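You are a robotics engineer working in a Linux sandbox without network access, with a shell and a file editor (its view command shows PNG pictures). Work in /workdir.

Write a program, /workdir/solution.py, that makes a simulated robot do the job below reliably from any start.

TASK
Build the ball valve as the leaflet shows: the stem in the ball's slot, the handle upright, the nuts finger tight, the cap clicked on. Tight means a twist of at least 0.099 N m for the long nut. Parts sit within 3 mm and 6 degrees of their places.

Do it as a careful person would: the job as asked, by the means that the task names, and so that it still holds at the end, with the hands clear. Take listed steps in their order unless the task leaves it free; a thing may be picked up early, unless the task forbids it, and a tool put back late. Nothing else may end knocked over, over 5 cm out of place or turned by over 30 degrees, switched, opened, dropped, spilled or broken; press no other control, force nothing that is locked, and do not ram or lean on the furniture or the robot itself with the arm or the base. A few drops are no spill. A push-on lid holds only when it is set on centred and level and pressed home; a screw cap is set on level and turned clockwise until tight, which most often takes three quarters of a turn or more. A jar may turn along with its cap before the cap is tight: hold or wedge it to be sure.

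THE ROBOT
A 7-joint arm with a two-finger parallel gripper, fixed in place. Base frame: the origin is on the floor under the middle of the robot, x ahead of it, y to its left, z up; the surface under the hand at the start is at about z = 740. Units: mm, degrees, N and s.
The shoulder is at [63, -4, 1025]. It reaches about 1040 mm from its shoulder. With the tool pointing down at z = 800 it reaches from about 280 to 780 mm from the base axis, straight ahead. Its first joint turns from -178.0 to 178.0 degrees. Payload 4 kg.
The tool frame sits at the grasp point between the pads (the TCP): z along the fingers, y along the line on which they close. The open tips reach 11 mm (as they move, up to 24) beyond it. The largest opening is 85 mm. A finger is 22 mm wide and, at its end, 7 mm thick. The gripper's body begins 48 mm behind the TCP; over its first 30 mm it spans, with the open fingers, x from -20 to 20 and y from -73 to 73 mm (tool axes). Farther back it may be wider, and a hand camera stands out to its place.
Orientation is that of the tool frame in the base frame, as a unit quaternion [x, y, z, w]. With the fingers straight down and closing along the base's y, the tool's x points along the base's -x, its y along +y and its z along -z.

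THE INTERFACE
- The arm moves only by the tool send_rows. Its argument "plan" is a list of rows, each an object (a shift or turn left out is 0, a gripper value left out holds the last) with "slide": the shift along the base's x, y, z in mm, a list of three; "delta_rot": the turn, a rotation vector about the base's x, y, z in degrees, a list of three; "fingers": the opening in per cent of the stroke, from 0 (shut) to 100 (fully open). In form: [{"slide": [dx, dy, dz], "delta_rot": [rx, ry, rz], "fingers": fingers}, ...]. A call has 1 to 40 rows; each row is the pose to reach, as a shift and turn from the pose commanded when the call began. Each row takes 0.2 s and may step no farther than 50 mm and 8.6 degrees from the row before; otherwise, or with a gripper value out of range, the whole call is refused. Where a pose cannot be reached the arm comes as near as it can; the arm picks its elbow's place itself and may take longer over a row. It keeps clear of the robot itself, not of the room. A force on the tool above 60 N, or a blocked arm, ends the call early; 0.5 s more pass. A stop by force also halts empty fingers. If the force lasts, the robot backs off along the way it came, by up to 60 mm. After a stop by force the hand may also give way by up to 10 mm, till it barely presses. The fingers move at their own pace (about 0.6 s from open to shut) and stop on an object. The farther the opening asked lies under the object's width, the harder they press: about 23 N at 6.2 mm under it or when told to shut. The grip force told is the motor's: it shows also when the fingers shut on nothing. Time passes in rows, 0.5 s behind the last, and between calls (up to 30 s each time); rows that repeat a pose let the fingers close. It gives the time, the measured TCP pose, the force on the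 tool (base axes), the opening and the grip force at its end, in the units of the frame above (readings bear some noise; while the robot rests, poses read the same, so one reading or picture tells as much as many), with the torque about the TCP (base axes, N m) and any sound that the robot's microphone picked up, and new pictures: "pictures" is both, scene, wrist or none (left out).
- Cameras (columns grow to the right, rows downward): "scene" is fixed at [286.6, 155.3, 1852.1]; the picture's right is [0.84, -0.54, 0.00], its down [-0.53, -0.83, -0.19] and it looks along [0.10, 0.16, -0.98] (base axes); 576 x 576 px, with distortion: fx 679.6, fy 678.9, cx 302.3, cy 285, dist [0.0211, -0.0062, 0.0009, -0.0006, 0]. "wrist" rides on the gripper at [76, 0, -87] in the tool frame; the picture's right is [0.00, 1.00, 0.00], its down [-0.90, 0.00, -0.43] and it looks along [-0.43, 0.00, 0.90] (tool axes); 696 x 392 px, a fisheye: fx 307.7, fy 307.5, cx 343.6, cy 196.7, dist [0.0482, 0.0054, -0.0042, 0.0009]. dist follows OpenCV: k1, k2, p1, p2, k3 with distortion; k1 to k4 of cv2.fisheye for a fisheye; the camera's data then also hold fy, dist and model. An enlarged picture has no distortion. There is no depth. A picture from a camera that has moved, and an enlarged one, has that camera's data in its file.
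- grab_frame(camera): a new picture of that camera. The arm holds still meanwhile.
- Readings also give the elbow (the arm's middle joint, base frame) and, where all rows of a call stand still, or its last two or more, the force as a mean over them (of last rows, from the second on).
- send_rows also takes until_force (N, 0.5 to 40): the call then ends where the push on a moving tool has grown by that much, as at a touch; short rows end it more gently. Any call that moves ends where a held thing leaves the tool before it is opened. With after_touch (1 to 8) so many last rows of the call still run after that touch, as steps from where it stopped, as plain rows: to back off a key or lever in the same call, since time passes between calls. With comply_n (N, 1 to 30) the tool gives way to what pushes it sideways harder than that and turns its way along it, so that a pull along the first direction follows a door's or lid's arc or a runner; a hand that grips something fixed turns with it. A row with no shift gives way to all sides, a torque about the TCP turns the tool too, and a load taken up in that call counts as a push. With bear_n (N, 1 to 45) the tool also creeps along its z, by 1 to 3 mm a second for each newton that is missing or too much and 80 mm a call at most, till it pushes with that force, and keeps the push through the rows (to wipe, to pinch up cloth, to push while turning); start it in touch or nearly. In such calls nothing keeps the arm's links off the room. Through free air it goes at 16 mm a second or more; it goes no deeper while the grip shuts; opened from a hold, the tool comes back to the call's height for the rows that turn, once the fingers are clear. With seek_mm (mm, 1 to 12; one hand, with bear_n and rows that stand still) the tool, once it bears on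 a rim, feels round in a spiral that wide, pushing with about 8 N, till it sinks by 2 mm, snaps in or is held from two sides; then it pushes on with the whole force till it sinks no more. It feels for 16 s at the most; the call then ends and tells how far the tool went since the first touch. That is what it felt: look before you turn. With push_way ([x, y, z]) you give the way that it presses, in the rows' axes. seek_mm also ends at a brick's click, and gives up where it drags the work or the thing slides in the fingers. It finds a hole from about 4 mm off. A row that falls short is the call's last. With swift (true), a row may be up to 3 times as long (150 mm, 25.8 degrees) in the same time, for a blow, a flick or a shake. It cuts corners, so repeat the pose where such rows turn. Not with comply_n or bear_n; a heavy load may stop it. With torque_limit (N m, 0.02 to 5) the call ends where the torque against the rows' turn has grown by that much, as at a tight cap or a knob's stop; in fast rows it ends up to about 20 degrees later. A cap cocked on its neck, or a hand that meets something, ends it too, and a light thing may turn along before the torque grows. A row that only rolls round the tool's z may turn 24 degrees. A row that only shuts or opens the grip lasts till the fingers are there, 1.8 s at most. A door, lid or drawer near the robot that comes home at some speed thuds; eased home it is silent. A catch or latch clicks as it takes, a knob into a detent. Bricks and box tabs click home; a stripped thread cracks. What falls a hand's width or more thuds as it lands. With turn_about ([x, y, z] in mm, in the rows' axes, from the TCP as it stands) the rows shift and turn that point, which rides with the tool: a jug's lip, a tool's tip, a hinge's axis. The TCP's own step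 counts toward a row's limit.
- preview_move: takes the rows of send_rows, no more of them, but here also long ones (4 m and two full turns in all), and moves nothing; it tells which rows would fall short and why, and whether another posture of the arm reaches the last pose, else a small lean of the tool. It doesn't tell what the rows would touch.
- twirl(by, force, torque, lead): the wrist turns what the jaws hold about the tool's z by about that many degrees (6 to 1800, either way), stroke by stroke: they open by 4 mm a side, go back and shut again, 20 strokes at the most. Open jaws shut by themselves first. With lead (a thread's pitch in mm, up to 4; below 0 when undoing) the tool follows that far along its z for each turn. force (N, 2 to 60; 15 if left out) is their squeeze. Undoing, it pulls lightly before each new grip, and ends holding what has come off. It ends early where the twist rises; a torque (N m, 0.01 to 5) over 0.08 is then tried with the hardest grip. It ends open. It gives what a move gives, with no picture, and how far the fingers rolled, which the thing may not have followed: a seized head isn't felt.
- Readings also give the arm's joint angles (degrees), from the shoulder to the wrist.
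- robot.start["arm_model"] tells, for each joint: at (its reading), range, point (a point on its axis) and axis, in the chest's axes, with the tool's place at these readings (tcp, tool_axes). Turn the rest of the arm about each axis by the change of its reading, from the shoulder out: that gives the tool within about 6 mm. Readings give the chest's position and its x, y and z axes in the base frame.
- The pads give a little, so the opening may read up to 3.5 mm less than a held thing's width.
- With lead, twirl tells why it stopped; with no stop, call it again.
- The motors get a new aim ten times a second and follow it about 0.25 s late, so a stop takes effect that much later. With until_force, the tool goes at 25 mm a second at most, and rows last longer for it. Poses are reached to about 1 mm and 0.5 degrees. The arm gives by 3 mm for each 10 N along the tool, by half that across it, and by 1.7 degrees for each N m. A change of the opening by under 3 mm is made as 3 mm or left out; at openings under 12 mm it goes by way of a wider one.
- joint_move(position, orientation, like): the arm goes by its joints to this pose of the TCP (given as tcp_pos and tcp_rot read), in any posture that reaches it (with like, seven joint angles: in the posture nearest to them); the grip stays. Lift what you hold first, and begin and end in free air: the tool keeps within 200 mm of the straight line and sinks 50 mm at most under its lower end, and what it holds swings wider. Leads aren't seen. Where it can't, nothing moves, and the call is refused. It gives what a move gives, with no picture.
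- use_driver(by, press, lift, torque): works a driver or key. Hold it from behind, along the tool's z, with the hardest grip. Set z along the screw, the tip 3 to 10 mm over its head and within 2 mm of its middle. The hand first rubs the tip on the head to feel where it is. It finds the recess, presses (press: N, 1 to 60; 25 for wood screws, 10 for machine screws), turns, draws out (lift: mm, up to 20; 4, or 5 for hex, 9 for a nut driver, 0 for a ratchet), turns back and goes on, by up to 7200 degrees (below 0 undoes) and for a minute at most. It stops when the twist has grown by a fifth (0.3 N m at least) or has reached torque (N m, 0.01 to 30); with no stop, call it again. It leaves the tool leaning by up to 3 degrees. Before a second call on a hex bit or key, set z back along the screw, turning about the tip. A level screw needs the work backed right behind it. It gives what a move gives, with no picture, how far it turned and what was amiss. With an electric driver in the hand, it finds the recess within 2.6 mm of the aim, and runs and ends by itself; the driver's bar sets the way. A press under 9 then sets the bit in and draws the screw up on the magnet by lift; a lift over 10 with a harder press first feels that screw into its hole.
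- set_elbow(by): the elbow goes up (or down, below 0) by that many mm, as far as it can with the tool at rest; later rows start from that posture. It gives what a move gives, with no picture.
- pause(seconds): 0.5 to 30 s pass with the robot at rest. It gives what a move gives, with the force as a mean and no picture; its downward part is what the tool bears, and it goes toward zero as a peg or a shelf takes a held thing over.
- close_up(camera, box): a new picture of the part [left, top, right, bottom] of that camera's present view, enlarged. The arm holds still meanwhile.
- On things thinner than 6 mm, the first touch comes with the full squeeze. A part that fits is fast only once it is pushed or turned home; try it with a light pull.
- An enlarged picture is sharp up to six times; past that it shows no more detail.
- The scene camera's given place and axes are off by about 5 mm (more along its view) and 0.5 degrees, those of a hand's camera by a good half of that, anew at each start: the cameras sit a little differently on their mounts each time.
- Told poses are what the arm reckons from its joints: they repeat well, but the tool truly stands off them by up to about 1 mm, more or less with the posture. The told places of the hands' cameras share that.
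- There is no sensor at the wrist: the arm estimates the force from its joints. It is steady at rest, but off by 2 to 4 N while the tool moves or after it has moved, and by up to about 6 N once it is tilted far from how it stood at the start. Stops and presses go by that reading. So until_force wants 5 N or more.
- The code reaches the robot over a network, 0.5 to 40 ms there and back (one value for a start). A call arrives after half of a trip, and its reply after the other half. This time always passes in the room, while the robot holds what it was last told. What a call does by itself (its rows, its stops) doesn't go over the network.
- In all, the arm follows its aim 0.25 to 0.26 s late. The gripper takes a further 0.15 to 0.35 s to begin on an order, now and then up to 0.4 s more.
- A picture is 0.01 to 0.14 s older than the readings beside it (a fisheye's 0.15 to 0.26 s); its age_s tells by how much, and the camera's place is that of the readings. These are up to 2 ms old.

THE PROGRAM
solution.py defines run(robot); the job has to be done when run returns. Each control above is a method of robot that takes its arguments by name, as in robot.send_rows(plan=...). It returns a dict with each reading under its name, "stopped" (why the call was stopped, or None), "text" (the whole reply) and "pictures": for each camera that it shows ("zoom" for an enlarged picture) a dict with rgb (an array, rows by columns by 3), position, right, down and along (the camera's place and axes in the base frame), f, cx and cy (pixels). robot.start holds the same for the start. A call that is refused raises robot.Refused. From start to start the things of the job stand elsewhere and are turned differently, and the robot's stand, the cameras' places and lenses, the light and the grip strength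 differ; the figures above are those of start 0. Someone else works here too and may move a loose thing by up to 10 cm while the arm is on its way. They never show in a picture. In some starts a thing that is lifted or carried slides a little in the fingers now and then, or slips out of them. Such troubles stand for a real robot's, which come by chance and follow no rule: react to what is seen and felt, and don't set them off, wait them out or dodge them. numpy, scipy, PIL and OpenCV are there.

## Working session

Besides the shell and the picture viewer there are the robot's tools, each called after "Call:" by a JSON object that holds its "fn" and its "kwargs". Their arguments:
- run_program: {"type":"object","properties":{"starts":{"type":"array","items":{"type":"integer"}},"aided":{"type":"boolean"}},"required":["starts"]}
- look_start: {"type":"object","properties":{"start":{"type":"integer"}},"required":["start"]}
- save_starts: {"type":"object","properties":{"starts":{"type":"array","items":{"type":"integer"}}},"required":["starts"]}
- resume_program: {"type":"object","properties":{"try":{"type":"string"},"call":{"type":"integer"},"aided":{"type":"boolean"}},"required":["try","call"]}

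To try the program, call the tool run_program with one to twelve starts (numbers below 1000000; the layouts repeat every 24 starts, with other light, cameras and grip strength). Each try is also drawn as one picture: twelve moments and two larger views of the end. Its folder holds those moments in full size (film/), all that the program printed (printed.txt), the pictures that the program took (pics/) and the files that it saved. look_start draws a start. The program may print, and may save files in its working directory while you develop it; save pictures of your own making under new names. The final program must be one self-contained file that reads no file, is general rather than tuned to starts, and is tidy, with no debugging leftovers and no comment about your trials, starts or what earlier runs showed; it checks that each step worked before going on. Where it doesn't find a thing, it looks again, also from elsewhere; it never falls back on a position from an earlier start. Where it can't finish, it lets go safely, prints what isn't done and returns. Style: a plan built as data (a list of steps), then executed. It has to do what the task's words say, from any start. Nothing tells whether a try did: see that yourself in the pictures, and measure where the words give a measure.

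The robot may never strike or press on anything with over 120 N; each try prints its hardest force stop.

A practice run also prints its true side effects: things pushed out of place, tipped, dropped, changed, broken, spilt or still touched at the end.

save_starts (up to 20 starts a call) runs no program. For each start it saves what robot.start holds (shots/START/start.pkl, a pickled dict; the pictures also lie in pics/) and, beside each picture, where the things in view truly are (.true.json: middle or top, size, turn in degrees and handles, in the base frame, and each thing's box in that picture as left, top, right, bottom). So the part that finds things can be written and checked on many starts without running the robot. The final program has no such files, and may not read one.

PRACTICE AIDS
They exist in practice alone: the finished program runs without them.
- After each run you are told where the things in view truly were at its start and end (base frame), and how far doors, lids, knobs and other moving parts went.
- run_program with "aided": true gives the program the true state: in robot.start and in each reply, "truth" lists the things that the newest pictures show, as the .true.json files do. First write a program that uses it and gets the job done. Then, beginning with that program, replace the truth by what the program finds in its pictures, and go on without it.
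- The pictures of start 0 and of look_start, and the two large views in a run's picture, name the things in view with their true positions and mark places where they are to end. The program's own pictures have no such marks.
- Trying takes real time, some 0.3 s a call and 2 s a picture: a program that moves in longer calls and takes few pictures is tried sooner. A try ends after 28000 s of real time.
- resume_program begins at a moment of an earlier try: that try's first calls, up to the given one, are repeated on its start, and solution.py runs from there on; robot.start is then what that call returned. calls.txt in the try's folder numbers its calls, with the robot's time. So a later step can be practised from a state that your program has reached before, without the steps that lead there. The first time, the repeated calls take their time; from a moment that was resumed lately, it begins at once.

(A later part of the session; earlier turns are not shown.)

```bash
cd /workdir; ls; wc -l dev/src/*.py; cat dev/src/a_geom.py dev/src/b_models.py
```

```text
__pycache__
dev
lg.sh
m.sh
mont.py
pics
runs
shots
solution.py
start0
  204 dev/src/a_geom.py
  115 dev/src/b_models.py
  278 dev/src/c_view.py
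  238 dev/src/d_arm.py
  115 dev/src/e_world.py
  188 dev/src/f_job.py
  250 dev/src/g_build.py
  321 dev/src/h_job.py
 1709 total
from collections import Counter, namedtuple
from functools import cached_property, lru_cache
from itertools import product
from typing import NamedTuple

import cv2
import numpy as np
from scipy.optimize import least_squares
from scipy.spatial import cKDTree
from scipy.spatial.transform import Rotation

# ---------------------------------------------------------------- poses (4 x 4, mm, degrees)


def shift(x=0.0, y=0.0, z=0.0):
    T = np.eye(4)
    T[:3, 3] = x, y, z
    return T


def turn(x=0.0, y=0.0, z=0.0):
    """The pose that turns by this rotation vector."""
    T = np.eye(4)
    T[:3, :3] = cv2.Rodrigues(np.radians([float(x), y, z]))[0]
    return T


def inv(T):
    return np.linalg.inv(T)


def apply(T, points):
    return np.asarray(points, float) @ T[:3, :3].T + T[:3, 3]


def rotvec(T):
    return Rotation.from_matrix(T[:3, :3]).as_rotvec(degrees=True)


def placed(T, position):
    """The same orientation at another position."""
    T = T.copy()
    T[:3, 3] = position
    return T


def norm(v):
    return np.linalg.norm(v, axis=-1)


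def unit(v):
    return v / (norm(v)[..., None] + 1e-12)


def wrap(angle, period=360.0):
    return (angle + period / 2) % period - period / 2


def heading(v):
    return np.degrees(np.arctan2(v[1], v[0]))


def angle_between(a, b):
    return np.degrees(np.arccos(np.clip(unit(np.asarray(a, float)) @ unit(np.asarray(b, float)), -1, 1)))


def alike(A, B, mm, degrees):
    return norm((A - B)[:3, 3]) < mm and norm(rotvec(A @ inv(B))) < degrees


# ---------------------------------------------------------------- shapes


def outline(sides, half_x, half_y=None, corner=None):
    """A convex outline as its sides' directions and distances; a rounded rectangle with `corner`."""
    a = np.arange(sides) * 2 * np.pi / sides
    normals = np.stack([np.cos(a), np.sin(a)], 1)
    if half_y is None:
        return normals, np.full(sides, float(half_x))
    corner = corner or 0.0
    return normals, np.abs(normals) @ [half_x - corner, half_y - corner] + corner


ROUND = outline(36, 0)
SIGHT = np.r_[0.8, 1.5, 2.5, 4:70:3, 70:130:6, 130:500:20]     # where a line of sight is probed


class Solid:
    """An outline swept along z and grown by the profile's (z, offset) pairs; a hole takes stuff away."""

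    def __init__(self, shape, profile, at=None, hole=False):
        self.normals, self.reach = shape
        self.profile = np.array(profile, float)
        self.at = np.eye(4) if at is None else at
        self.back = inv(self.at)
        self.hole = hole

    def contains(self, points, grow):
        p = apply(self.back, points)
        z, offset = self.profile.T
        beyond, grow = (1, -grow) if self.hole else (grow, grow)
        inside = (p[:, 2] > z[0] - beyond) & (p[:, 2] < z[-1] + beyond)
        p = p[inside]
        out = np.hypot(p[:, 0], p[:, 1]) if self.normals is ROUND[0] else (self.normals @ p[:, :2].T - self.reach[:, None]).max(0)
        inside[inside] = out < np.interp(p[:, 2], z, offset) + grow
        return inside

    def edges(self, spacing):
        """Points on the facets' edges, each with its direction and the normals of its two faces."""
        n, after = self.normals, np.roll(self.normals, -1, 0)
        z, offset = self.profile.T
        corner = np.linalg.inv(np.stack([n, after], 1))
        reach = np.stack([self.reach, np.roll(self.reach, -1)], 1)
        xy = np.einsum('kab,ikb->ika', corner, reach + offset[:, None, None])
        v = np.dstack([xy, np.broadcast_to(z[:, None], xy.shape[:2])])
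        side = np.dstack([np.diff(z)[:, None, None] * n, np.repeat(-np.diff(offset)[:, None], len(n), 1)])
        side = unit(side) * (-1 if self.hole else 1)
        cap = np.tile([0.0, 0.0, 1.0], (1, len(n), 1))
        faces = np.concatenate([-cap, side, cap])
        rings = np.roll(v, 1, 1), v, faces[:-1], faces[1:]
        ribs = v[:-1], v[1:], side, np.roll(side, -1, 1)
        a, b, n1, n2 = (np.concatenate([r.reshape(-1, 3), m.reshape(-1, 3)]) for r, m in zip(rings, ribs))
        count = np.maximum(np.round(norm(b - a) / spacing), norm(b - a) > 0.2 * spacing).astype(int)
        k = np.repeat(np.arange(len(a)), count)
        share = (np.arange(len(k)) - np.repeat(np.cumsum(count) - count, count) + 0.5) / count[k]
        R = self.at[:3, :3].T
        return apply(self.at, a[k] + (b - a)[k] * share[:, None]), unit(b - a)[k] @ R, n1[k] @ R, n2[k] @ R


def slab(shape, z0, z1, grow=0.0, bevel=0.0, at=None, hole=False):
    """A straight solid whose two rims are bevelled."""
    rim = grow + (bevel if hole else -bevel)
    profile = [(z0, rim), (z0 + bevel, grow), (z1 - bevel, grow), (z1, rim)] if bevel else [(z0, grow), (z1, grow)]
    return Solid(shape, profile, at, hole)


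def box(x0, x1, y0, y1, z0, z1, bevel=0.0, hole=False):
    return slab(outline(4, (x1 - x0) / 2, (y1 - y0) / 2), z0, z1, 0, bevel, shift((x0 + x1) / 2, (y0 + y1) / 2), hole)


class Model:
    """A thing's shape, with the edges that a camera may see of it."""

    def __init__(self, solids, spacing=1.0):
        self.solids = solids
        parts = [s.edges(spacing) for s in solids]
        stuff = np.concatenate([p[0] for p, s in zip(parts, solids) if not s.hole])
        self.low, self.high = stuff.min(0) - 0.5, stuff.max(0) + 0.5
        keep = np.concatenate([~self.contains(p[0], -0.25) & self.contains(p[0], 0.25) for p in parts])
        self.points, self.tangents, self.n1, self.n2 = (np.concatenate(c)[keep] for c in zip(*parts))
        self.crease = (self.n1 * self.n2).sum(1) < 0.88
        self.middle = (self.low + self.high) / 2
        self.radius = norm(self.points - self.middle).max()

    @cached_property
    def core(self):
        """Points spread through the thing's stuff."""
        points = np.random.default_rng(0).uniform(self.low, self.high, (20000, 3))
        return points[self.contains(points, -0.3)][:1500]

    def contains(self, points, grow=0.0):
        near = ((points > self.low - grow) & (points < self.high + grow)).all(-1)
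        points = points[near]
        inside = np.zeros(len(points), bool)
        for s in self.solids if len(points) else ():
            inside = inside & ~s.contains(points, grow) if s.hole else inside | s.contains(points, grow)
        near[near] = inside
        return near

    def blocks(self, points, eye, grow):
        """Which of these points the thing hides from the eye; both are in the thing's frame."""
        sight = unit(eye - points)
        along = ((self.middle - points) * sight).sum(1)
        near = np.flatnonzero(norm(points - self.middle + sight * np.maximum(along, 0)[:, None]) < self.radius + 1)
        steps = SIGHT[SIGHT < min(along.max(initial=0) + self.radius, norm(eye - points).min(initial=1e3) - 15)]
        hidden = np.zeros(len(points), bool)
        if len(near):
            hidden[near] = self.contains(points[near, None] + sight[near, None] * steps[:, None], grow).any(1)
        return hidden

    def visible(self, T, eye, screens=()):
        """Indices and weights of the edge points that the eye sees."""
        own = apply(inv(T), eye)
        a, b = (((own - self.points) * n).sum(1) > 0 for n in (self.n1, self.n2))
        k = np.flatnonzero((a != b) | (a & b & self.crease))
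        k = k[~self.blocks(self.points[k], own, -0.2)]
        k = k[~screened(apply(T, self.points[k]), eye, screens)]
        return k, np.where(a[k] != b[k], 1.0, 0.5)


def touching(model, T, other, pose, margin):
    """Whether two shapes come within the margin of each other."""
    if norm(apply(T, model.middle) - apply(pose, other.middle)) > model.radius + other.radius + margin:
        return False
    relative = inv(pose) @ T
    return other.contains(apply(relative, model.points), margin).any() or model.contains(apply(inv(relative), other.points), margin).any()


def screened(points, eye, screens):
    """Which points lie behind one of the screens, each a model and its pose."""
    hidden = np.zeros(len(points), bool)
    for model, pose in screens:
        hidden[~hidden] = model.blocks(apply(inv(pose), points[~hidden]), apply(inv(pose), eye), 0.3)
    return hidden


# ---------------------------------------------------------------- the things (z along each part's axis)

STUDS = [(-29.0, 29.0), (29.0, 29.0), (-29.0, -29.0), (29.0, -29.0)]
FRONTWARD = turn(x=90)     # lays a part's z toward the front of the fixture, and its y upright
FIXTURE = Model([
    slab(outline(16, 76, 58, 6.4), 0, 9.6, 0, 0.6),
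    slab(outline(16, 40, 40, 12), 28.9, 37.8, 0, 0.8),
    *[Solid(ROUND, [(37, 3.74), (92, 3.74), (92.2, 3.95), (108.7, 3.95), (111, 2.95)], shift(x, y)) for x, y in STUDS],
    *[slab(ROUND, 9, 10.5, 7.24, at=shift(x, y)) for x in (-65.1, 65.1) for y in (-47.1, 47.1)],
    *[box(x - 18, x + 18, -16, 16, 9, 28.1) for x in (-34, 34)],
    Solid(ROUND, [(37, 24.6), (42.9, 24.6), (43.9, 23.6)]),
    Solid(ROUND, [(20, 12.33), (39.84, 12.33), (39.85, 21.25), (42.9, 21.25), (43.9, 22.25)], hole=True),
], 2.0)
SEAL = Model([slab(ROUND, -1.35, 1.35, 29.45), slab(ROUND, -1.35, 1.35, 24.93, hole=True)], 2.0)
SEAT = Model([slab(ROUND, -5.45, 5.45, 20.9, 0.5),
              Solid(ROUND, [(-5.45, 12.35), (1.5, 12.35), (1.51, 13.5), (5.45, 17.9)], hole=True)], 1.5)
SEAT.crease &= abs(norm(SEAT.points[:, :2]) - 15.7) > 3     # the white cup's own edges hardly show
LATITUDES = np.linspace(-1, 1, 13) * np.arcsin(15.8 / 20.7)
BALL = Model([Solid(ROUND, 20.7 * np.stack([np.sin(LATITUDES), np.cos(LATITUDES)], 1)),
              slab(ROUND, -15.8, 15.8, 12.4, hole=True), box(-4, 4, -25, -16.6, -16, 16, hole=True)], 1.5)
BODY = Model([
    slab(ROUND, -21.8, 21.8, 29.8),
    *[slab(ROUND, 14, 23.8, 8.2, 0.5, shift(x, y)) for x, y in STUDS],
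    *[slab(outline(4, 5.6, 8.2), 14, 23.8, 0, 0.5, turn(z=45 + 90 * k) @ shift(35.4)) for k in range(4)],
    slab(ROUND, 20, 46, 12.45, 0.7, FRONTWARD),
    slab(ROUND, -21.8, 21.8, 24.9, 1, hole=True),
    slab(ROUND, 20, 46, 6.4, 0.8, FRONTWARD, hole=True),
    *[slab(ROUND, 14, 23.8, 4.55, 0.5, shift(x, y), hole=True) for x, y in STUDS],
], 1.5)
END = Model([
    slab(ROUND, -14.7, -8, 24.6), slab(outline(16, 40, 40, 12), -8.5, 0.4, 0, 0.8), slab(ROUND, -1, 14.7, 18.9, 0.8),
    slab(ROUND, -14.7, 14.7, 13.85, 0.6, hole=True),
    *[slab(ROUND, -8.5, 0.4, 4.4, 0.5, shift(x, y), hole=True) for x, y in STUDS],
], 1.5)
STEM = Model([
    Solid(outline(4, 3.4, 4.65), [(-28.1, -1.2), (-26.6, 0), (-22.3, 0)]),
    Solid(ROUND, [(-22.3, 5.3), (-21.6, 6.02), (11.2, 6.02)]),
    Solid(outline(4, 4.28), [(11.2, 0), (18.35, 0), (19.65, -1)]),
    Solid(ROUND, [(19.65, 2.9), (27.3, 2.9), (28.1, 2.1)]),
], 0.7)
RING = Model([slab(ROUND, -5.07, 5.07, 11, 0.5), slab(ROUND, -5.07, 5.07, 6.37, 0.8, hole=True)], 0.8)
HANDLE = Model([slab(outline(8, 9.2, 34.65, 1.5), -4.1, 4.1, 0, 0.8), slab(outline(4, 4.54), -4.1, 4.1, 0, 1, hole=True)])
CAP = Model([Solid(outline(6, 8), [(-7.45, -0.6), (-6.85, 0), (1.15, 0), (1.85, -0.7), (2.55, 0), (6.65, 0), (7.45, -0.8)], turn(z=30)),
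             Solid(ROUND, [(-7.45, 4.05), (-6.65, 3.25), (1.5, 3.25)], hole=True)], 0.7)
WASHER = Model([slab(ROUND, -1, 1, 8.7, 0.3), slab(ROUND, -1, 1, 4.35, 0.5, hole=True)], 0.7)
NUT = Model([slab(outline(6, 6.5), -12, 12, 0, 0.7, turn(z=30)), slab(ROUND, -12, 12, 4.4, 0.9, hole=True)], 0.7)
WASHER_RIBS = (160, 210, 260, 310)
TRAYS = [Model([slab(outline(16, a, b, 5), 0, 6, at=shift(x, y)), *[box(u - c, u + c, v - d, v + d, 5, top) for u, v, c, d, top in ribs]], 3.0)
         for x, y, a, b, ribs in [      # in the fixture's frame: middle, half sizes, and the same with the top for each rib
             (-215, 60, 77.5, 37.5, [(u, 60, 2.8, 34, 14) for u in (-269, -241, -189, -161)]),
             (235, 40, 105, 52, [(u, 64.5, 4, 18.5, 14) for u in WASHER_RIBS]),
             (235, -100, 105, 42, [(148.5, -100, 1.5, 14, 9), (165.5, -100, 1.5, 14, 9), (198.3, -100, 1.5, 8, 9),
                                   (219.7, -100, 1.5, 8, 9), (261, -100, 13, 8.7, 29)])]]
LEAFLET = Model([slab((unit(np.array([(265.0, 53.0), (-265.0, 140.0), (0.0, -1.0)])), np.array([189.3, 0.0, 0.0])),
                      -210, 210, at=turn(z=90) @ turn(x=90))], 10.0)      # from the middle of its foot


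# A way to pinch a part: along the x of `frame`, where it is `width` wide, with the fingertips `sink` under that frame.
# The fingers aim deeper by `dip`, so that they bear on the ground; a `shaky` hold is only good for a short way.
Hold = namedtuple('Hold', 'frame width sink cost dip shaky', defaults=[0.0, 0.7, False])


class Kind:
    """A sort of part. `lies` are the ways it may rest, the first `usual` of them as it is laid out; `fold` turns about its
    axis look alike, and so do its ends if it is `two_way`; `mixups` are poses that a first look may not tell from the
    true one; `least` is the merit that a close look must reach; a `thin` part jumps out of a hard grip."""

    def __init__(self, name, model, paint, lies, holds=(), fold=1, two_way=False, usual=1, mixups=(), least=0.4, yaw_step=10.0, thin=False):
        self.name, self.model, self.paint, self.holds = name, model, paint, holds
        self.fold, self.mixups, self.least, self.yaw_step, self.thin = fold, mixups, least, yaw_step, thin
        self.twins = [turn(z=360 * k / fold) @ turn(y=flip) for flip in (0, 180)[:1 + two_way] for k in range(fold)]
        self.rests = [shift(z=-apply(R, model.points)[:, 2].min()) @ R for R in lies]
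        self.usual = self.rests[:usual]

    def yaws(self, rest):
        """The headings that tell apart the ways to lie in this rest."""
        alike = [rotvec(rest @ S @ inv(rest)) for S in self.twins]
        return np.arange(0, min([360] + [abs(r[2]) for r in alike if norm(r[:2]) < 1 < abs(r[2])]) - 1, self.yaw_step)

    def nearest(self, T, goal):
        """Of the poses that look like T, the one that is turned least from the goal."""
        return max((T @ S for S in self.twins), key=lambda U: (U[:3, :3] * goal[:3, :3]).sum())

    def upward(self, T, rest):
        """Where the side of a part at T points that is on top in this rest."""
        return max(((T @ S)[:3, :3] @ rest[2, :3] for S in self.twins), key=lambda axis: axis[2])


UPRIGHT, UPTURNED = np.eye(4), turn(x=180)
ANY = 36
BASE = Kind('fixture', FIXTURE, 'blue', [UPRIGHT], fold=2)
KINDS = {kind.name: kind for kind in [      # in the order of the search: what is found hides what only looks like a later kind
    Kind('body', BODY, 'steel', [UPRIGHT, UPTURNED],
         [Hold(shift(), 59.6, 2), Hold(shift(z=14), 59.6, 6, 2), Hold(shift(0, -8.1, 8) @ turn(z=90), 75.8, 6, 3)], least=0.35),
    Kind('end', END, 'steel', [UPRIGHT, UPTURNED], [Hold(shift(z=7.5) @ turn(z=a), 37.8, 5.2, a / 30) for a in (0, 15, 75)], 4),
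    Kind('seat', SEAT, 'steel', [UPRIGHT, UPTURNED], [Hold(shift(), 41.8, 0)], ANY, usual=2, mixups=[UPTURNED]),
    Kind('seal', SEAL, 'teal', [UPRIGHT], [Hold(shift(25.9), 7, 1.35, 0, 3)], ANY, True, thin=True),
    Kind('ball', BALL, 'steel', [UPRIGHT], [Hold(turn(z=a), 41.4, 6, abs(a) / 30) for a in range(-75, 91, 15)],
         two_way=True, least=0.17, yaw_step=360),
    Kind('stem', STEM, 'steel', [FRONTWARD], [Hold(shift(z=15) @ turn(z=a), 12, 2.5, 0, 2) for a in range(-80, 91, 10)]
         + [Hold(turn(y=90), 56.2, 4, 2)], 2, mixups=[turn(z=a) for a in range(30, 180, 30)]),
    Kind('handle', HANDLE, 'red', [FRONTWARD, UPRIGHT, turn(y=90)],
         [Hold(shift(z=7.5), 18.4, 3.7), Hold(shift(), 18.4, 3.7, 1), Hold(turn(z=90), 69.3, 6, 2)], 2, True),
    Kind('ring', RING, 'brass', [FRONTWARD, UPRIGHT], [Hold(shift(z=7), 22, 7.5), Hold(shift(), 22, 4.6, 1)], ANY, True),
    Kind('washer', WASHER, 'steel', [UPRIGHT],
         [Hold(shift(y=y), 17.4, sink, y / 4 + 3 - sink / 2) for y in (0, 4) for sink in (5, 3.5)]
         + [Hold(shift(y=y), 17.4, 1.1, y / 4, 3.5, True) for y in (0, 4, 7)], ANY, True, thin=True),
    Kind('nut', NUT, 'steel', [FRONTWARD, UPRIGHT],
         [Hold(turn(z=90), 13, -2), Hold(shift(z=5), 15, 5.5, 1), Hold(turn(y=90), 24, 4, 3), Hold(turn(y=90), 24, -2.2, 5),
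          Hold(shift(7) @ turn(y=90), 24, 4, 4)], 6, True),
    Kind('cap', CAP, 'black', [FRONTWARD, UPRIGHT, UPTURNED],
         [Hold(shift(z=5), 18.5, 6), Hold(turn(z=90), 16, 5, 1), Hold(turn(y=90), 14.9, 5, 3)], 6, mixups=[UPTURNED], least=0.3),
]}
```

```bash
cd /workdir; cat dev/src/c_view.py dev/src/d_arm.py
```

```text
# ---------------------------------------------------------------- pictures


# Each paint's tint (red against green, blue against green, lightness; all as logarithms) and its scatter.
PAINTS = {
    'table': ((-0.20, -0.17, 4.75), (0.04, 0.035, 0.40)),
    'tray': ((0.00, 0.03, 4.52), (0.03, 0.03, 0.15)),
    'steel': ((-0.01, -0.05, 5.00), (0.08, 0.06, 0.50)),
    'black': ((0.02, 0.01, 3.80), (0.04, 0.04, 0.30)),
    'teal': ((-0.46, -0.14, 4.85), (0.10, 0.06, 0.40)),
    'brass': ((0.20, -0.70, 4.70), (0.12, 0.22, 0.50)),
    'red': ((0.95, -0.08, 4.60), (0.28, 0.12, 0.50)),
    'blue': ((-0.23, 0.25, 4.55), (0.10, 0.11, 0.40)),
}


def tint(rgb):
    c = np.log(rgb + 4)
    return np.stack([c[..., 0] - c[..., 1], c[..., 2] - c[..., 1], c.mean(-1)], -1)


class View:
    """A picture with its camera; `mount` corrects the camera's told pose, and `hand` is the gripper's shape and pose."""

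    def __init__(self, picture, mount=np.eye(4), hand=()):
        self.data, self.hand = picture, list(hand)
        self.rgb = picture['rgb'].astype(np.float32)
        told = np.eye(4)
        told[:3] = np.stack([picture[k] for k in ('right', 'down', 'along', 'position')], 1)
        told[:3, :3] = Rotation.from_matrix(told[:3, :3]).as_matrix()
        self.told = told
        self.pose = told @ mount

    @property
    def eye(self):
        return self.pose[:3, 3]

    def project(self, points, pose=None):
        p, d = apply(inv(self.pose if pose is None else pose), points), self.data
        x, y, z = p[..., 0], p[..., 1], p[..., 2]
        if d.get('model') == 'fisheye':
            r = np.hypot(x, y) + 1e-9
            t = np.arctan2(r, z)
            scale = t * np.polyval([*d['dist'][::-1], 1], t * t) / r
            u, v = x * scale, y * scale
        else:
            u, v = x / np.maximum(z, 1), y / np.maximum(z, 1)
            if 'dist' in d:
                k1, k2, p1, p2, k3 = d['dist']
                r2 = np.minimum(u * u + v * v, 1)
                scale = 1 + r2 * (k1 + r2 * (k2 + r2 * k3))
                u, v = (u * scale + 2 * p1 * u * v + p2 * (r2 + 2 * u * u),
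                        v * scale + 2 * p2 * u * v + p1 * (r2 + 2 * v * v))
        return np.stack([d['cx'] + d['f'] * u, d['cy'] + d.get('fy', d['f']) * v], -1)

    def shows(self, uv, margin=3):
        h, w = self.rgb.shape[:2]
        return (uv[..., 0] > margin) & (uv[..., 0] < w - 1 - margin) & (uv[..., 1] > margin) & (uv[..., 1] < h - 1 - margin)

    def scale(self, point):
        """Pixels per mm at this point."""
        return self.data['f'] / max(apply(inv(self.pose), point)[2], 1)

    @cached_property
    def tone(self):
        """The picture, smoothed, with its dark tones spread."""
        return cv2.GaussianBlur(np.sqrt(self.rgb + 10) * 20, (0, 0), 1.0)

    @cached_property
    def cast(self):
        """How the picture's colours are off, going by the table and the trays in it."""
        t = tint(cv2.resize(self.rgb, (100, 100), interpolation=cv2.INTER_AREA)).reshape(-1, 3)
        off = np.concatenate([t - PAINTS['table'][0], (t - PAINTS['tray'][0])[::3]])
        cast = np.zeros(3)
        for width in (0.1, 0.08, 0.06, 0.05, 0.04, 0.03):
            weight = np.exp(-0.5 * (((off - cast) / [width, width, 4 * width]) ** 2).sum(1))
            cast = weight @ off / (weight.sum() + 1)
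        return cast

    def paint(self, name, rgb):
        """How likely these colours of the picture are this paint and no other."""
        t = tint(rgb) - self.cast
        odds = {k: np.exp(-0.5 * (((t - mean) / scatter) ** 2).sum(-1)) / np.prod(scatter) for k, (mean, scatter) in PAINTS.items()}
        return (odds[name] / (sum(odds.values()) + 1)).astype(np.float32)

    def coat(self, kind, T, screens=()):
        """What share of the thing is in sight, and how far that share has the thing's paint."""
        points = apply(T, kind.model.core[:300])
        uv = self.project(points)
        uv = uv[self.shows(uv) & ~screened(points, self.eye, [*screens, *self.hand])]
        return len(uv) / len(points), self.paint(kind.paint, sample(self.rgb, uv)).mean() if len(uv) else 0.0

    def plan(self, middle, half, scale):
        """The picture as from straight above: `half` mm round `middle` and at its height, `scale` pixels to a mm."""
        n = int(half * scale)
        steps = np.arange(-n, n + 1) / scale
        uv = self.project(middle + np.dstack([*np.meshgrid(steps, -steps), np.zeros((len(steps),) * 2)]))
        smooth = cv2.GaussianBlur(self.rgb, (0, 0), max(0.4 * self.scale(middle) / scale, 0.3))
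        x, y, z = (self.eye - middle) * scale
        plan = View({'rgb': sample(smooth, uv), 'position': self.eye, 'right': (1, 0, 0), 'down': (0, -1, 0), 'along': (0, 0, -1),
                     'f': z, 'cx': n + x, 'cy': n - y})
        return plan, self.shows(uv)

    def trace(self, model, T, screens=()):
        """The model's visible edge points, their places and normals in the picture, and their weights."""
        k, weight = model.visible(T, self.eye, screens)
        points = model.points[k]
        uv = self.project(apply(T, points))
        along = self.project(apply(T, points + 0.1 * model.tangents[k])) - uv
        weight = weight * np.minimum(norm(along) / (0.1 * self.scale(T[:3, 3])), 1)
        seen = self.shows(uv)
        return points[seen], uv[seen], unit(along[seen])[:, ::-1] * [1, -1], weight[seen]

    def nearest_edge(self, uv, normal, reach):
        """How far along each normal the best edge lies (pixels), and how distinct it is (0 to 1)."""
        n = int(np.ceil(reach)) + 2
        steps = np.arange(-n, n + 1.0)
        line = uv[:, None] + normal[:, None] * steps[:, None]
        side = normal[:, None, ::-1] * [1.5, -1.5]
        left, middle, right = (sample(self.tone, line + k * side) for k in (-1, 0, 1))
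        across = norm(np.gradient(left + middle + right, axis=1)) / 3
        power = np.maximum(across - norm(left - right) / 3, 0)
        peak = np.zeros_like(power, bool)
        peak[:, 1:-1] = (across[:, 1:-1] >= across[:, :-2]) & (across[:, 1:-1] > across[:, 2:])
        merit = peak * power / (power + 8) * np.exp(-(steps / reach) ** 2)
        best = np.clip(merit.argmax(1), 1, 2 * n - 1)
        rows = np.arange(len(uv))
        a, b, c = (across[rows, best + k] for k in (-1, 0, 1))
        fine = np.clip(0.5 * (a - c) / np.minimum(a - 2 * b + c, -1e-6), -0.5, 0.5)
        found = power[rows, best] * peak[rows, best]
        return steps[best] + fine, found ** 2 / (found ** 2 + 9)


def sample(image, uv):
    flat = uv.reshape(-1, uv.shape[-2], 2).astype(np.float32)
    out = cv2.remap(image, flat, None, cv2.INTER_LINEAR, borderMode=cv2.BORDER_REPLICATE)
    return out.reshape(uv.shape[:-1] + image.shape[2:])


def grain(rgb):
    """The edges' doubled direction at each pixel, longer where they are more distinct."""
    gx, gy = (cv2.Sobel(np.sqrt(rgb + 10) * 20, cv2.CV_32F, a, 1 - a, scale=0.125) for a in (1, 0))
    xx, yy, xy = (gx * gx).sum(2), (gy * gy).sum(2), (gx * gy).sum(2)
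    return cv2.GaussianBlur(np.dstack([xx - yy, 2 * xy]) / (xx + yy + 60)[..., None], (0, 0), 0.8)


def stencil(plan, model, T, size):
    """What the model looks like in a plan view: its edges' doubled direction, and its silhouette against its surround."""
    _, uv, normal, weight = plan.trace(model, T)
    corner = len(plan.rgb) // 2 - size
    out = np.zeros((2 * size + 1, 2 * size + 1, 3), np.float32)
    u, v = np.clip(np.round(uv).astype(int) - corner, 0, 2 * size).T
    nx, ny = normal.T
    np.add.at(out, (v, u), np.stack([nx * nx - ny * ny, 2 * nx * ny, 0 * nx], 1) * weight[:, None] / (weight.sum() + 1e-6))
    u, v = np.clip(np.round(plan.project(apply(T, model.core))).astype(int) - corner, 0, 2 * size).T
    inside = np.zeros(out.shape[:2], np.uint8)
    inside[v, u] = 1
    inside = cv2.morphologyEx(inside, cv2.MORPH_CLOSE, np.ones((3, 3)))
    around = cv2.dilate(inside, np.ones((7, 7))) - cv2.dilate(inside, np.ones((3, 3)))
    out[..., 2] = 0.5 * (inside / inside.sum() - around / around.sum())
    return out


def search(kind, view, middle, half, rests):
    """The likeliest poses of a thing that rests within `half` mm of `middle`, a point on the ground."""
    scale = min(24 / kind.model.radius, 1.6)
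    found = []
    for rest in rests:
        centre = middle + rest[:3, 3]
        level = apply(placed(rest, centre), kind.model.points[kind.model.visible(placed(rest, centre), view.eye)[0]])[:, 2].mean()
        stretch = (view.eye[2] - level) / (view.eye[2] - centre[2])
        size = int(kind.model.radius * scale * norm(view.eye - centre) / (view.eye[2] - centre[2])) + 5
        origin = view.eye + (centre - view.eye) * stretch
        plan, shown = view.plan(origin, half + size / scale, scale)
        field = np.dstack([grain(plan.rgb), view.paint(kind.paint, plan.rgb)]) * shown[..., None]
        poses = [placed(turn(z=yaw) @ rest, centre) for yaw in kind.yaws(rest)]
        scores = np.stack([cv2.matchTemplate(field, stencil(plan, kind.model, T, size), cv2.TM_CCORR) for T in poses])
        best = scores.max(0)
        for v, u in np.argwhere((best >= cv2.dilate(best, np.ones((9, 9)))) & (best > 0.25)):
            away = (np.array([u, v]) - len(best) // 2) * [1, -1] / scale / stretch
            found.append((best[v, u], shift(*away) @ poses[scores[:, v, u].argmax()]))
    return sorted(found, key=lambda f: -f[0])[:40]


def fit(model, T, views, spread, reaches=(1.6, 0.9, 0.5), screens=(), axes=np.eye(4)):
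    """Pull the model's edges onto the pictures' edges. `spread` is how unsure the pose is in its three
    shifts and three turns, along `axes`. Returns the pose and the share of edges that agree with it."""
    start, x = T, np.zeros(6)
    spread = np.maximum(np.array(spread, float), 1e-4)

    def moved(x):
        step = axes[:3, :3] @ x[:3], axes[:3, :3] @ x[3:]
        return placed(turn(*step[1]) @ start, start[:3, 3] + step[0])

    agree = 0.0
    for reach in reaches:
        traces = [(view, view.trace(model, moved(x), [*screens, *view.hand])) for view in views]
        traces = [(view, t) for view, t in traces if len(t[0]) > 8]
        if not traces:
            return T, 0.0
        for _ in range(3):
            T = moved(x)
            nudged = [moved(x + 0.01 * e) for e in np.eye(6)]
            rows, gaps, weights, shares, fine = [], [], [], [], []
            for view, (points, _, normal, weight) in traces:
                scale = view.scale(T[:3, 3])
                uv = view.project(apply(T, points))
                gap, distinct = view.nearest_edge(uv, normal, max(reach * scale, 2))
                rows.append(np.stack([((view.project(apply(N, points)) - uv) * normal).sum(1) for N in nudged], 1) * 100 / scale)
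                gaps.append(gap / scale)
                weights.append(weight * distinct)
                shares.append(weight)
                fine.append(np.full(len(gap), max(0.4, 1.2 / scale)))
            J, gap, weight, share, fine = (np.concatenate(c) for c in (rows, gaps, weights, shares, fine))
            step = np.zeros(6)
            for _ in range(4):
                w = weight / (1 + ((gap - J @ step) / (0.4 * reach)) ** 2) * 600 / share.sum()
                step = np.linalg.solve(J.T @ (J * w[:, None]) + np.diag(spread ** -2), J.T @ (w * gap) - x / spread ** 2)
            x = x + step
            agree = (weight * np.exp(-((gap - J @ step) / fine) ** 2)).sum() / share.sum()
    return moved(x), agree


def merit(kind, T, views, agree, screens):
    """How well a fitted pose bears out: by its edges, by its paint, and by how much of it is in sight."""
    seen, paint = np.array([view.coat(kind, T, screens) for view in views]).T
    return agree * np.sqrt((seen * paint).sum() / (seen.sum() + 1e-6)) * min(1, seen.max() / 0.6)


def slot_in(view, T):
    """The ball's pose, turned to the darkest upright stripe on its near side; and how much darker than both flanks that is."""
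    x, z = (a.ravel() for a in np.meshgrid([-1, 0, 1], np.linspace(-6, 9, 12)))
    stripes = [np.stack([u, -np.sqrt(20.7 ** 2 - u ** 2 - z ** 2), z], 1) for u in (3 * x, x - 5.5, x + 5.5)]
    ahead = heading(apply(inv(T), view.eye)) + 90
    poses = [T @ turn(z=ahead + yaw) for yaw in np.arange(-56, 57.0)]
    light = np.log(view.rgb.mean(2) + 4)
    slot, left, right = (sample(light, view.project(np.stack([apply(U, stripe) for U in poses]))).mean(1) for stripe in stripes)
    best = (np.minimum(left, right) - slot).argmax()
    T, _ = fit(BALL, poses[best], [view], (0.5, 0.5, 0.01, 0.01, 0.01, 4), (0.9, 0.5))
    return T, min(left[best], right[best]) - slot[best]


def calibrate(views, fixture):
    """The hand camera's true mount and the fixture's pose, from pictures of the fixture; and how well they fit."""
    marks = np.array([(x, y, z) for x, y in STUDS for z in (38, 110)] + [(x, y, 10) for x in (-76, 76) for y in (-58, 58)])
    fits = [fit(FIXTURE, fixture, [view], (8, 8, 6, 0.5, 0.5, 3), (9, 6, 3.5, 2, 1, 0.5)) for view in views]
    seen = [view.project(apply(T, marks)) for view, (T, _) in zip(views, fits)]
    spreads = np.array([(2, 2, 3, 0.3, 0.3, 0.3), (20, 20, 10, 0.1, 0.1, 5)] + [(0.3, 0.3, 0.3, 0.04, 0.04, 0.04)] * len(views))

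    def poses(x):
        return [shift(*p[:3]) @ turn(*p[3:]) for p in x.reshape(-1, 6)]

    def misfit(x):
        mount, moved, *wobbles = poses(x)
        gaps = [view.project(apply(fixture @ moved, marks), view.told @ mount @ wobble) - uv for view, wobble, uv in zip(views, wobbles, seen)]
        return np.concatenate([x / spreads.ravel(), np.ravel(gaps) / 0.4])

    mount, moved, *_ = poses(least_squares(misfit, np.zeros(spreads.size)).x)
    return mount, fixture @ moved, min(agree for _, agree in fits)


def find_leaflet(views, fixture):
    """The leaflet's pose, from the patch behind the fixture where no picture shows bare table."""
    tables = [cv2.GaussianBlur(view.paint('table', view.rgb), (0, 0), 4) for view in views]

    def bare(poses, inset):
        edge = [(x, inset, 0) for x in np.linspace(-190, 190, 30)] + [(s * (210 - inset), y, 0) for s in (-1, 1) for y in range(25, 130, 8)]
        points = np.stack([apply(T, edge) for T in poses])
        places = [view.project(points) for view in views]
        return np.max([sample(table, uv) * view.shows(uv) for table, view, uv in zip(tables, views, places)], 0).mean(1)

    best, steps = fixture @ shift(0, 170), np.linspace(-1, 1, 17)
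    for span, turned, inset in ((240, 20, 22), (40, 6, 7), (10, 2, 4)):
        poses = [best @ shift(span * a, span * b / 2) @ turn(z=turned * c) for a in steps for b in steps for c in steps[::2]]
        best = poses[(bare(poses, -inset) - 2 * bare(poses, inset)).argmax()]
    return best


# ---------------------------------------------------------------- the arm

STROKE = 85.0
UP = np.array([0.0, 0.0, 1.0])


def hand(yaw, tilt=0.0, position=(0, 0, 0)):
    """The tool pointing down, its camera looking along `yaw`, its fingers leaning that way by `tilt`."""
    return shift(*position) @ turn(z=yaw) @ turn(y=180 - tilt)


def lean(T):
    """The rotation vector that tips the tool from straight down to where it points."""
    return unit(np.cross(-UP, T[:3, 2])) * angle_between(-UP, T[:3, 2])


def tilt_for(up):
    """The hand's tilt at which this direction of the tool frame points up."""
    return round(np.degrees(np.arctan2(-up[0], -up[2])), 1)


def hand_yaw(T):
    return heading((turn(*-lean(T)) @ T)[:3, 1]) - 90


def fingertip(opening):
    """How far the fingertips reach beyond the TCP."""
    return np.sqrt(57.5 ** 2 - (opening / 2 - 5.6) ** 2) - 33.0


def pinching(point, yaw, tilt, sink, width):
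    """The tool pose whose pads close on the point, with their lowest corner `sink` under it."""
    T, slope = hand(yaw, tilt), np.radians(abs(tilt))
    inward = np.clip(0.6 * sink / max(np.tan(slope), 1e-6), 4, 11)
    under = point - UP * (sink - inward * np.sin(slope))
    return placed(T, under - apply(T, [np.sign(tilt) * (11 - inward), 0, fingertip(width)]))


def between_pads(points, width):
    """Whether the pads, this far apart, bear on some of these points of the tool frame."""
    return ((abs(points[:, 0]) < 10) & (abs(points[:, 1]) > width / 2 - 1.5) & (points[:, 2] < fingertip(width) - 1.5)).any()


@lru_cache(None)
def gripper(opening):
    """The hand's shape in the tool frame."""
    t, h = fingertip(opening), opening / 2
    finger = [(11, h, h + 7.5, t - 38, t), (8, h, h + 12, t - 38, t - 14), (14, h + 1, h + 30, t - 56, t - 35),
              (20, min(h + 1, 9), h + 14, -50, t - 39)]
    return Model([*[box(-x, x, *sorted((side * a, side * b)), z0, z1) for x, a, b, z0, z1 in finger for side in (-1, 1)],
                  box(-20, 20, -h - 14, h + 14, -98, -48), box(-14, 14, -0.45 * h - 56, 0.45 * h + 56, -102, -48),
                  box(-44, 44, -44, 44, -260, -97), box(-62, -36, -16, 16, -120, -76), box(40, 85, -46, 46, -160, -118),
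                  slab(outline(4, 16), -32, 0, at=shift(76, 0, -87) @ turn(y=-25.5))], 4.0)


class Arm:
    """Moves the tool and takes the hand camera's pictures. `aim` is the pose last commanded."""

    def __init__(self, robot):
        self.robot = robot
        self.state = robot.start
        self.aim = self.pose
        self.mount, self.heard = np.eye(4), ''
        self.wide = robot.start['pictures']['wrist']
        self.camera = inv(self.pose) @ View(self.wide).told
        model = robot.start['arm_model']
        joints = robot.start['chest position'] + np.array([*model['point'], model['tcp']]) @ np.array(robot.start['chest axes'])
        self.shoulder = np.r_[joints[0, :2], joints[1, 2]]
        self.upper, self.fore, self.hand = norm(np.diff(joints[1::2], axis=0))

    @property
    def pose(self):
        T = shift(*self.state['tcp_pos'])
        T[:3, :3] = Rotation.from_quat(self.state['tcp_rot']).as_matrix()
        return T

    @property
    def opening(self):
        return self.state['opening']

    @property
    def force(self):
        return np.array(self.state['wrist_force'])

    @property
    def shape(self):
        return gripper(int(np.clip(round(self.opening), 0, STROKE))), self.pose

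    def wrist(self, T):
        """The wrist's middle, from the shoulder."""
        return T[:3, 3] - self.hand * T[:3, 2] - self.shoulder

    def elbow(self, T):
        """The highest place of the elbow, from the shoulder."""
        wrist = self.wrist(T)
        way, along = unit(wrist), (self.upper ** 2 - self.fore ** 2 + wrist @ wrist) / (2 * norm(wrist))
        return way * along + unit(UP - way * way[2]) * np.sqrt(max(self.upper ** 2 - along ** 2, 0))

    def within(self, T):
        """The pose, moved toward the robot or away from it as far as its reach demands."""
        wrist = self.wrist(T)
        out = np.clip(norm(wrist[:2]), 215, np.sqrt((self.upper + self.fore - 14) ** 2 - wrist[2] ** 2))
        return shift(*unit(wrist[:2]) * out - wrist[:2]) @ T

    def bend(self, T):
        """The wrist's bend in degrees; below 0 where it is bent the unusual way."""
        forearm, axis = unit(self.wrist(T) - self.elbow(T)), T[:3, 2]
        usual = np.cross(forearm, axis) @ unit(np.cross(UP, self.wrist(T)))
        return angle_between(forearm, axis) if forearm @ axis < 0 < usual else np.degrees(np.arcsin(usual))

    def reaches(self, T):
        return norm((self.within(T) - T)[:3, 3]) < 0.01 and 12 < self.bend(T) < 108

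    def roll(self, T):
        """About the last joint's angle that this pose takes."""
        return wrap(180 + hand_yaw(T) - heading(self.wrist(T)))

    def swing(self, T):
        """The turn of the hand that leads to T without winding the last joint past its end."""
        now, joint = self.aim, self.state['joint angles'][6]
        wound = joint + wrap(self.roll(now) - joint)
        goal = min(self.roll(T) + np.array([-360, 0, 360]), key=lambda a: abs(a - wound) + 16 * max(abs(a) - 175, 0))
        return goal - wound + wrap(heading(self.wrist(T)) - heading(self.wrist(now)))

    def effort(self, T):
        """How awkward the pose is for the arm; about 1 is worth avoiding."""
        sideways = abs(T[:3, 2] @ unit(np.cross(UP, self.wrist(T))))
        return max(abs(self.roll(T)) - 140, 0) / 40 + abs(self.swing(T)) / 300 + 1.5 * sideways + max(28 - self.bend(T), 0) / 4

    @staticmethod
    def between(A, B, step=42.0, swing=None):
        """Poses from A to B, a row apart."""
        yaw, tipped, tipping, way = hand_yaw(A), lean(A), lean(B) - lean(A), B[:3, 3] - A[:3, 3]
        swing = wrap(hand_yaw(B) - yaw) if swing is None else swing + wrap(hand_yaw(B) - yaw - swing)
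        n = int(max(1, np.ceil(norm(way) / step), np.ceil((abs(swing) + norm(tipping)) / 8)))
        return [placed(turn(*tipped + tipping * s) @ hand(yaw + swing * s), A[:3, 3] + way * s) for s in np.arange(1, n + 1) / n]

    def note(self, reply):
        self.state = reply
        self.heard += reply['text'].partition('heard:')[2].partition('\n')[0]

    def follow(self, poses, opening=None, **options):
        """Go through these poses. Returns why the arm stopped short, or None."""
        fingers = {} if opening is None else {'fingers': float(np.clip(opening / STROKE * 100, 0, 100))}
        while poses:
            turned = np.cumsum([norm(rotvec(b @ inv(a))) for a, b in zip([self.aim] + poses, poses)])
            n = min(40, int((turned < 170).sum()))
            plan = [{'slide': (T - self.aim)[:3, 3].tolist(), 'delta_rot': rotvec(T @ inv(self.aim)).tolist(), **fingers} for T in poses[:n]]
            self.note(self.robot.send_rows(plan=plan, **options))
            if self.state['stopped'] or 'out of reach' in self.state['text']:
                self.aim = self.pose
                return self.state['stopped'] or 'out of reach'
            self.aim, poses = poses[n - 1], poses[n:]
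        return None

    def go(self, T, opening=None, step=42.0, **options):
        return self.follow(self.between(self.aim, T, step), opening, **options)

    def move(self, way, opening=None, step=42.0, **options):
        return self.go(shift(*way) @ self.aim, opening, step, **options)

    def grip(self, opening):
        self.follow([self.aim], opening)

    def pinch(self, width, thin):
        """Close on a part: first just up to it, so that the fingers do not strike it."""
        self.grip(width - 0.4)
        self.grip(min(width - 3.7, self.opening - 3.2) if thin else 0)

    def nip(self, width):
        """Close on a flat part until it is just felt; a harder grip with the pads' very ends squeezes it out."""
        for under in (0.7, 1.2, 1.7):
            self.follow([self.aim] * 3, width - under)
            if self.state['grip_force'] > 1.2:
                break
            self.grip(width + 5)

    def holds(self, hold):
        return abs(self.opening - hold.width + 0.5) < 3.5 and self.state['grip_force'] > 0.4

    def unwind(self):
        """Rise, and go by the joints to the arm's plain posture."""
        self.go(self.within(placed(self.pose, np.r_[self.pose[:2, 3], self.shoulder[2] + 60])))
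        bearing = heading(self.pose[:3, 3] - self.shoulder)
        T = hand(bearing + 180, 0, self.shoulder + apply(turn(z=bearing), [420, 0, 80]))
        self.state = self.robot.joint_move(position=T[:3, 3].tolist(), orientation=Rotation.from_matrix(T[:3, :3]).as_quat().tolist(),
                                           like=[float(bearing), 20, 0, 75, 0, 85, 0])
        self.aim = self.pose

    def touch(self, T, force, step):
        """Go toward T until something is met; a first stop may be the force reading's drift. Returns how far short it is."""
        if self.go(T, step=step, until_force=force) and norm((self.pose - T)[:3, 3]) > 4:
            self.go(T, step=2, until_force=force)
        return norm((self.pose - T)[:3, 3])

    def bear(self, way, force, most=45):
        """From a touch, push along `way` with this force, aiming at `most` so far."""
        for _ in range(8):
            missing = force + self.force @ way
            step = min(missing / 2.6, 6, most)
            if missing < 3 or step < 0.5 or self.move(way * step, step=2):
                break
            most -= step

    def push(self, way, force):
        """Bear on something; then ease off, staying where the push has led."""
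        self.bear(way, force)
        self.move(way * min((self.pose - self.aim)[:3, 3] @ way, 0), step=5)

    def twirl(self, degrees, torque, lead):
        self.state = self.robot.twirl(by=degrees, force=15, torque=torque, lead=lead)
        self.aim = self.pose

    def rest_elbow(self):
        """In free air: bring the elbow back up, and the aim back to where the tool is."""
        low = self.shoulder[2] + self.elbow(self.pose)[2] - self.state['elbow'][2]
        if low > 15 and abs(self.roll(self.pose)) < 160:
            self.state = self.robot.set_elbow(by=float(low + 10))
        if norm((self.aim - self.pose)[:3, 3]) > 1.2 or norm(rotvec(self.aim @ inv(self.pose))) > 0.6:
            self.aim = self.pose

    def look(self, point, half):
        """An enlarged picture of what lies within `half` mm of the point, once the arm has come to rest."""
        self.note(self.robot.pause(seconds=0.6))
        lens, pose = View(self.wide), self.pose @ self.camera
        u, v = lens.project(point, pose @ self.mount)
        height, width = lens.rgb.shape[:2]
        size = np.clip(half / norm(point - pose[:3, 3]) * self.wide['f'], width / 12, height / 2 - 1)
        u, v = np.clip(u, size, width - size), np.clip(v, size, height - size)
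        reply = self.robot.close_up(camera='wrist', box=[float(c) for c in (u - size, v - size, u + size, v + size)])
        return View(reply['pictures']['zoom'], self.mount, [self.shape])

    def viewing(self, point, distance, yaw, tilt):
        """The tool pose that has the point on the camera's axis."""
        T = hand(yaw, tilt)
        return placed(T, point - apply(T @ self.camera, [0, 0, distance]))
```

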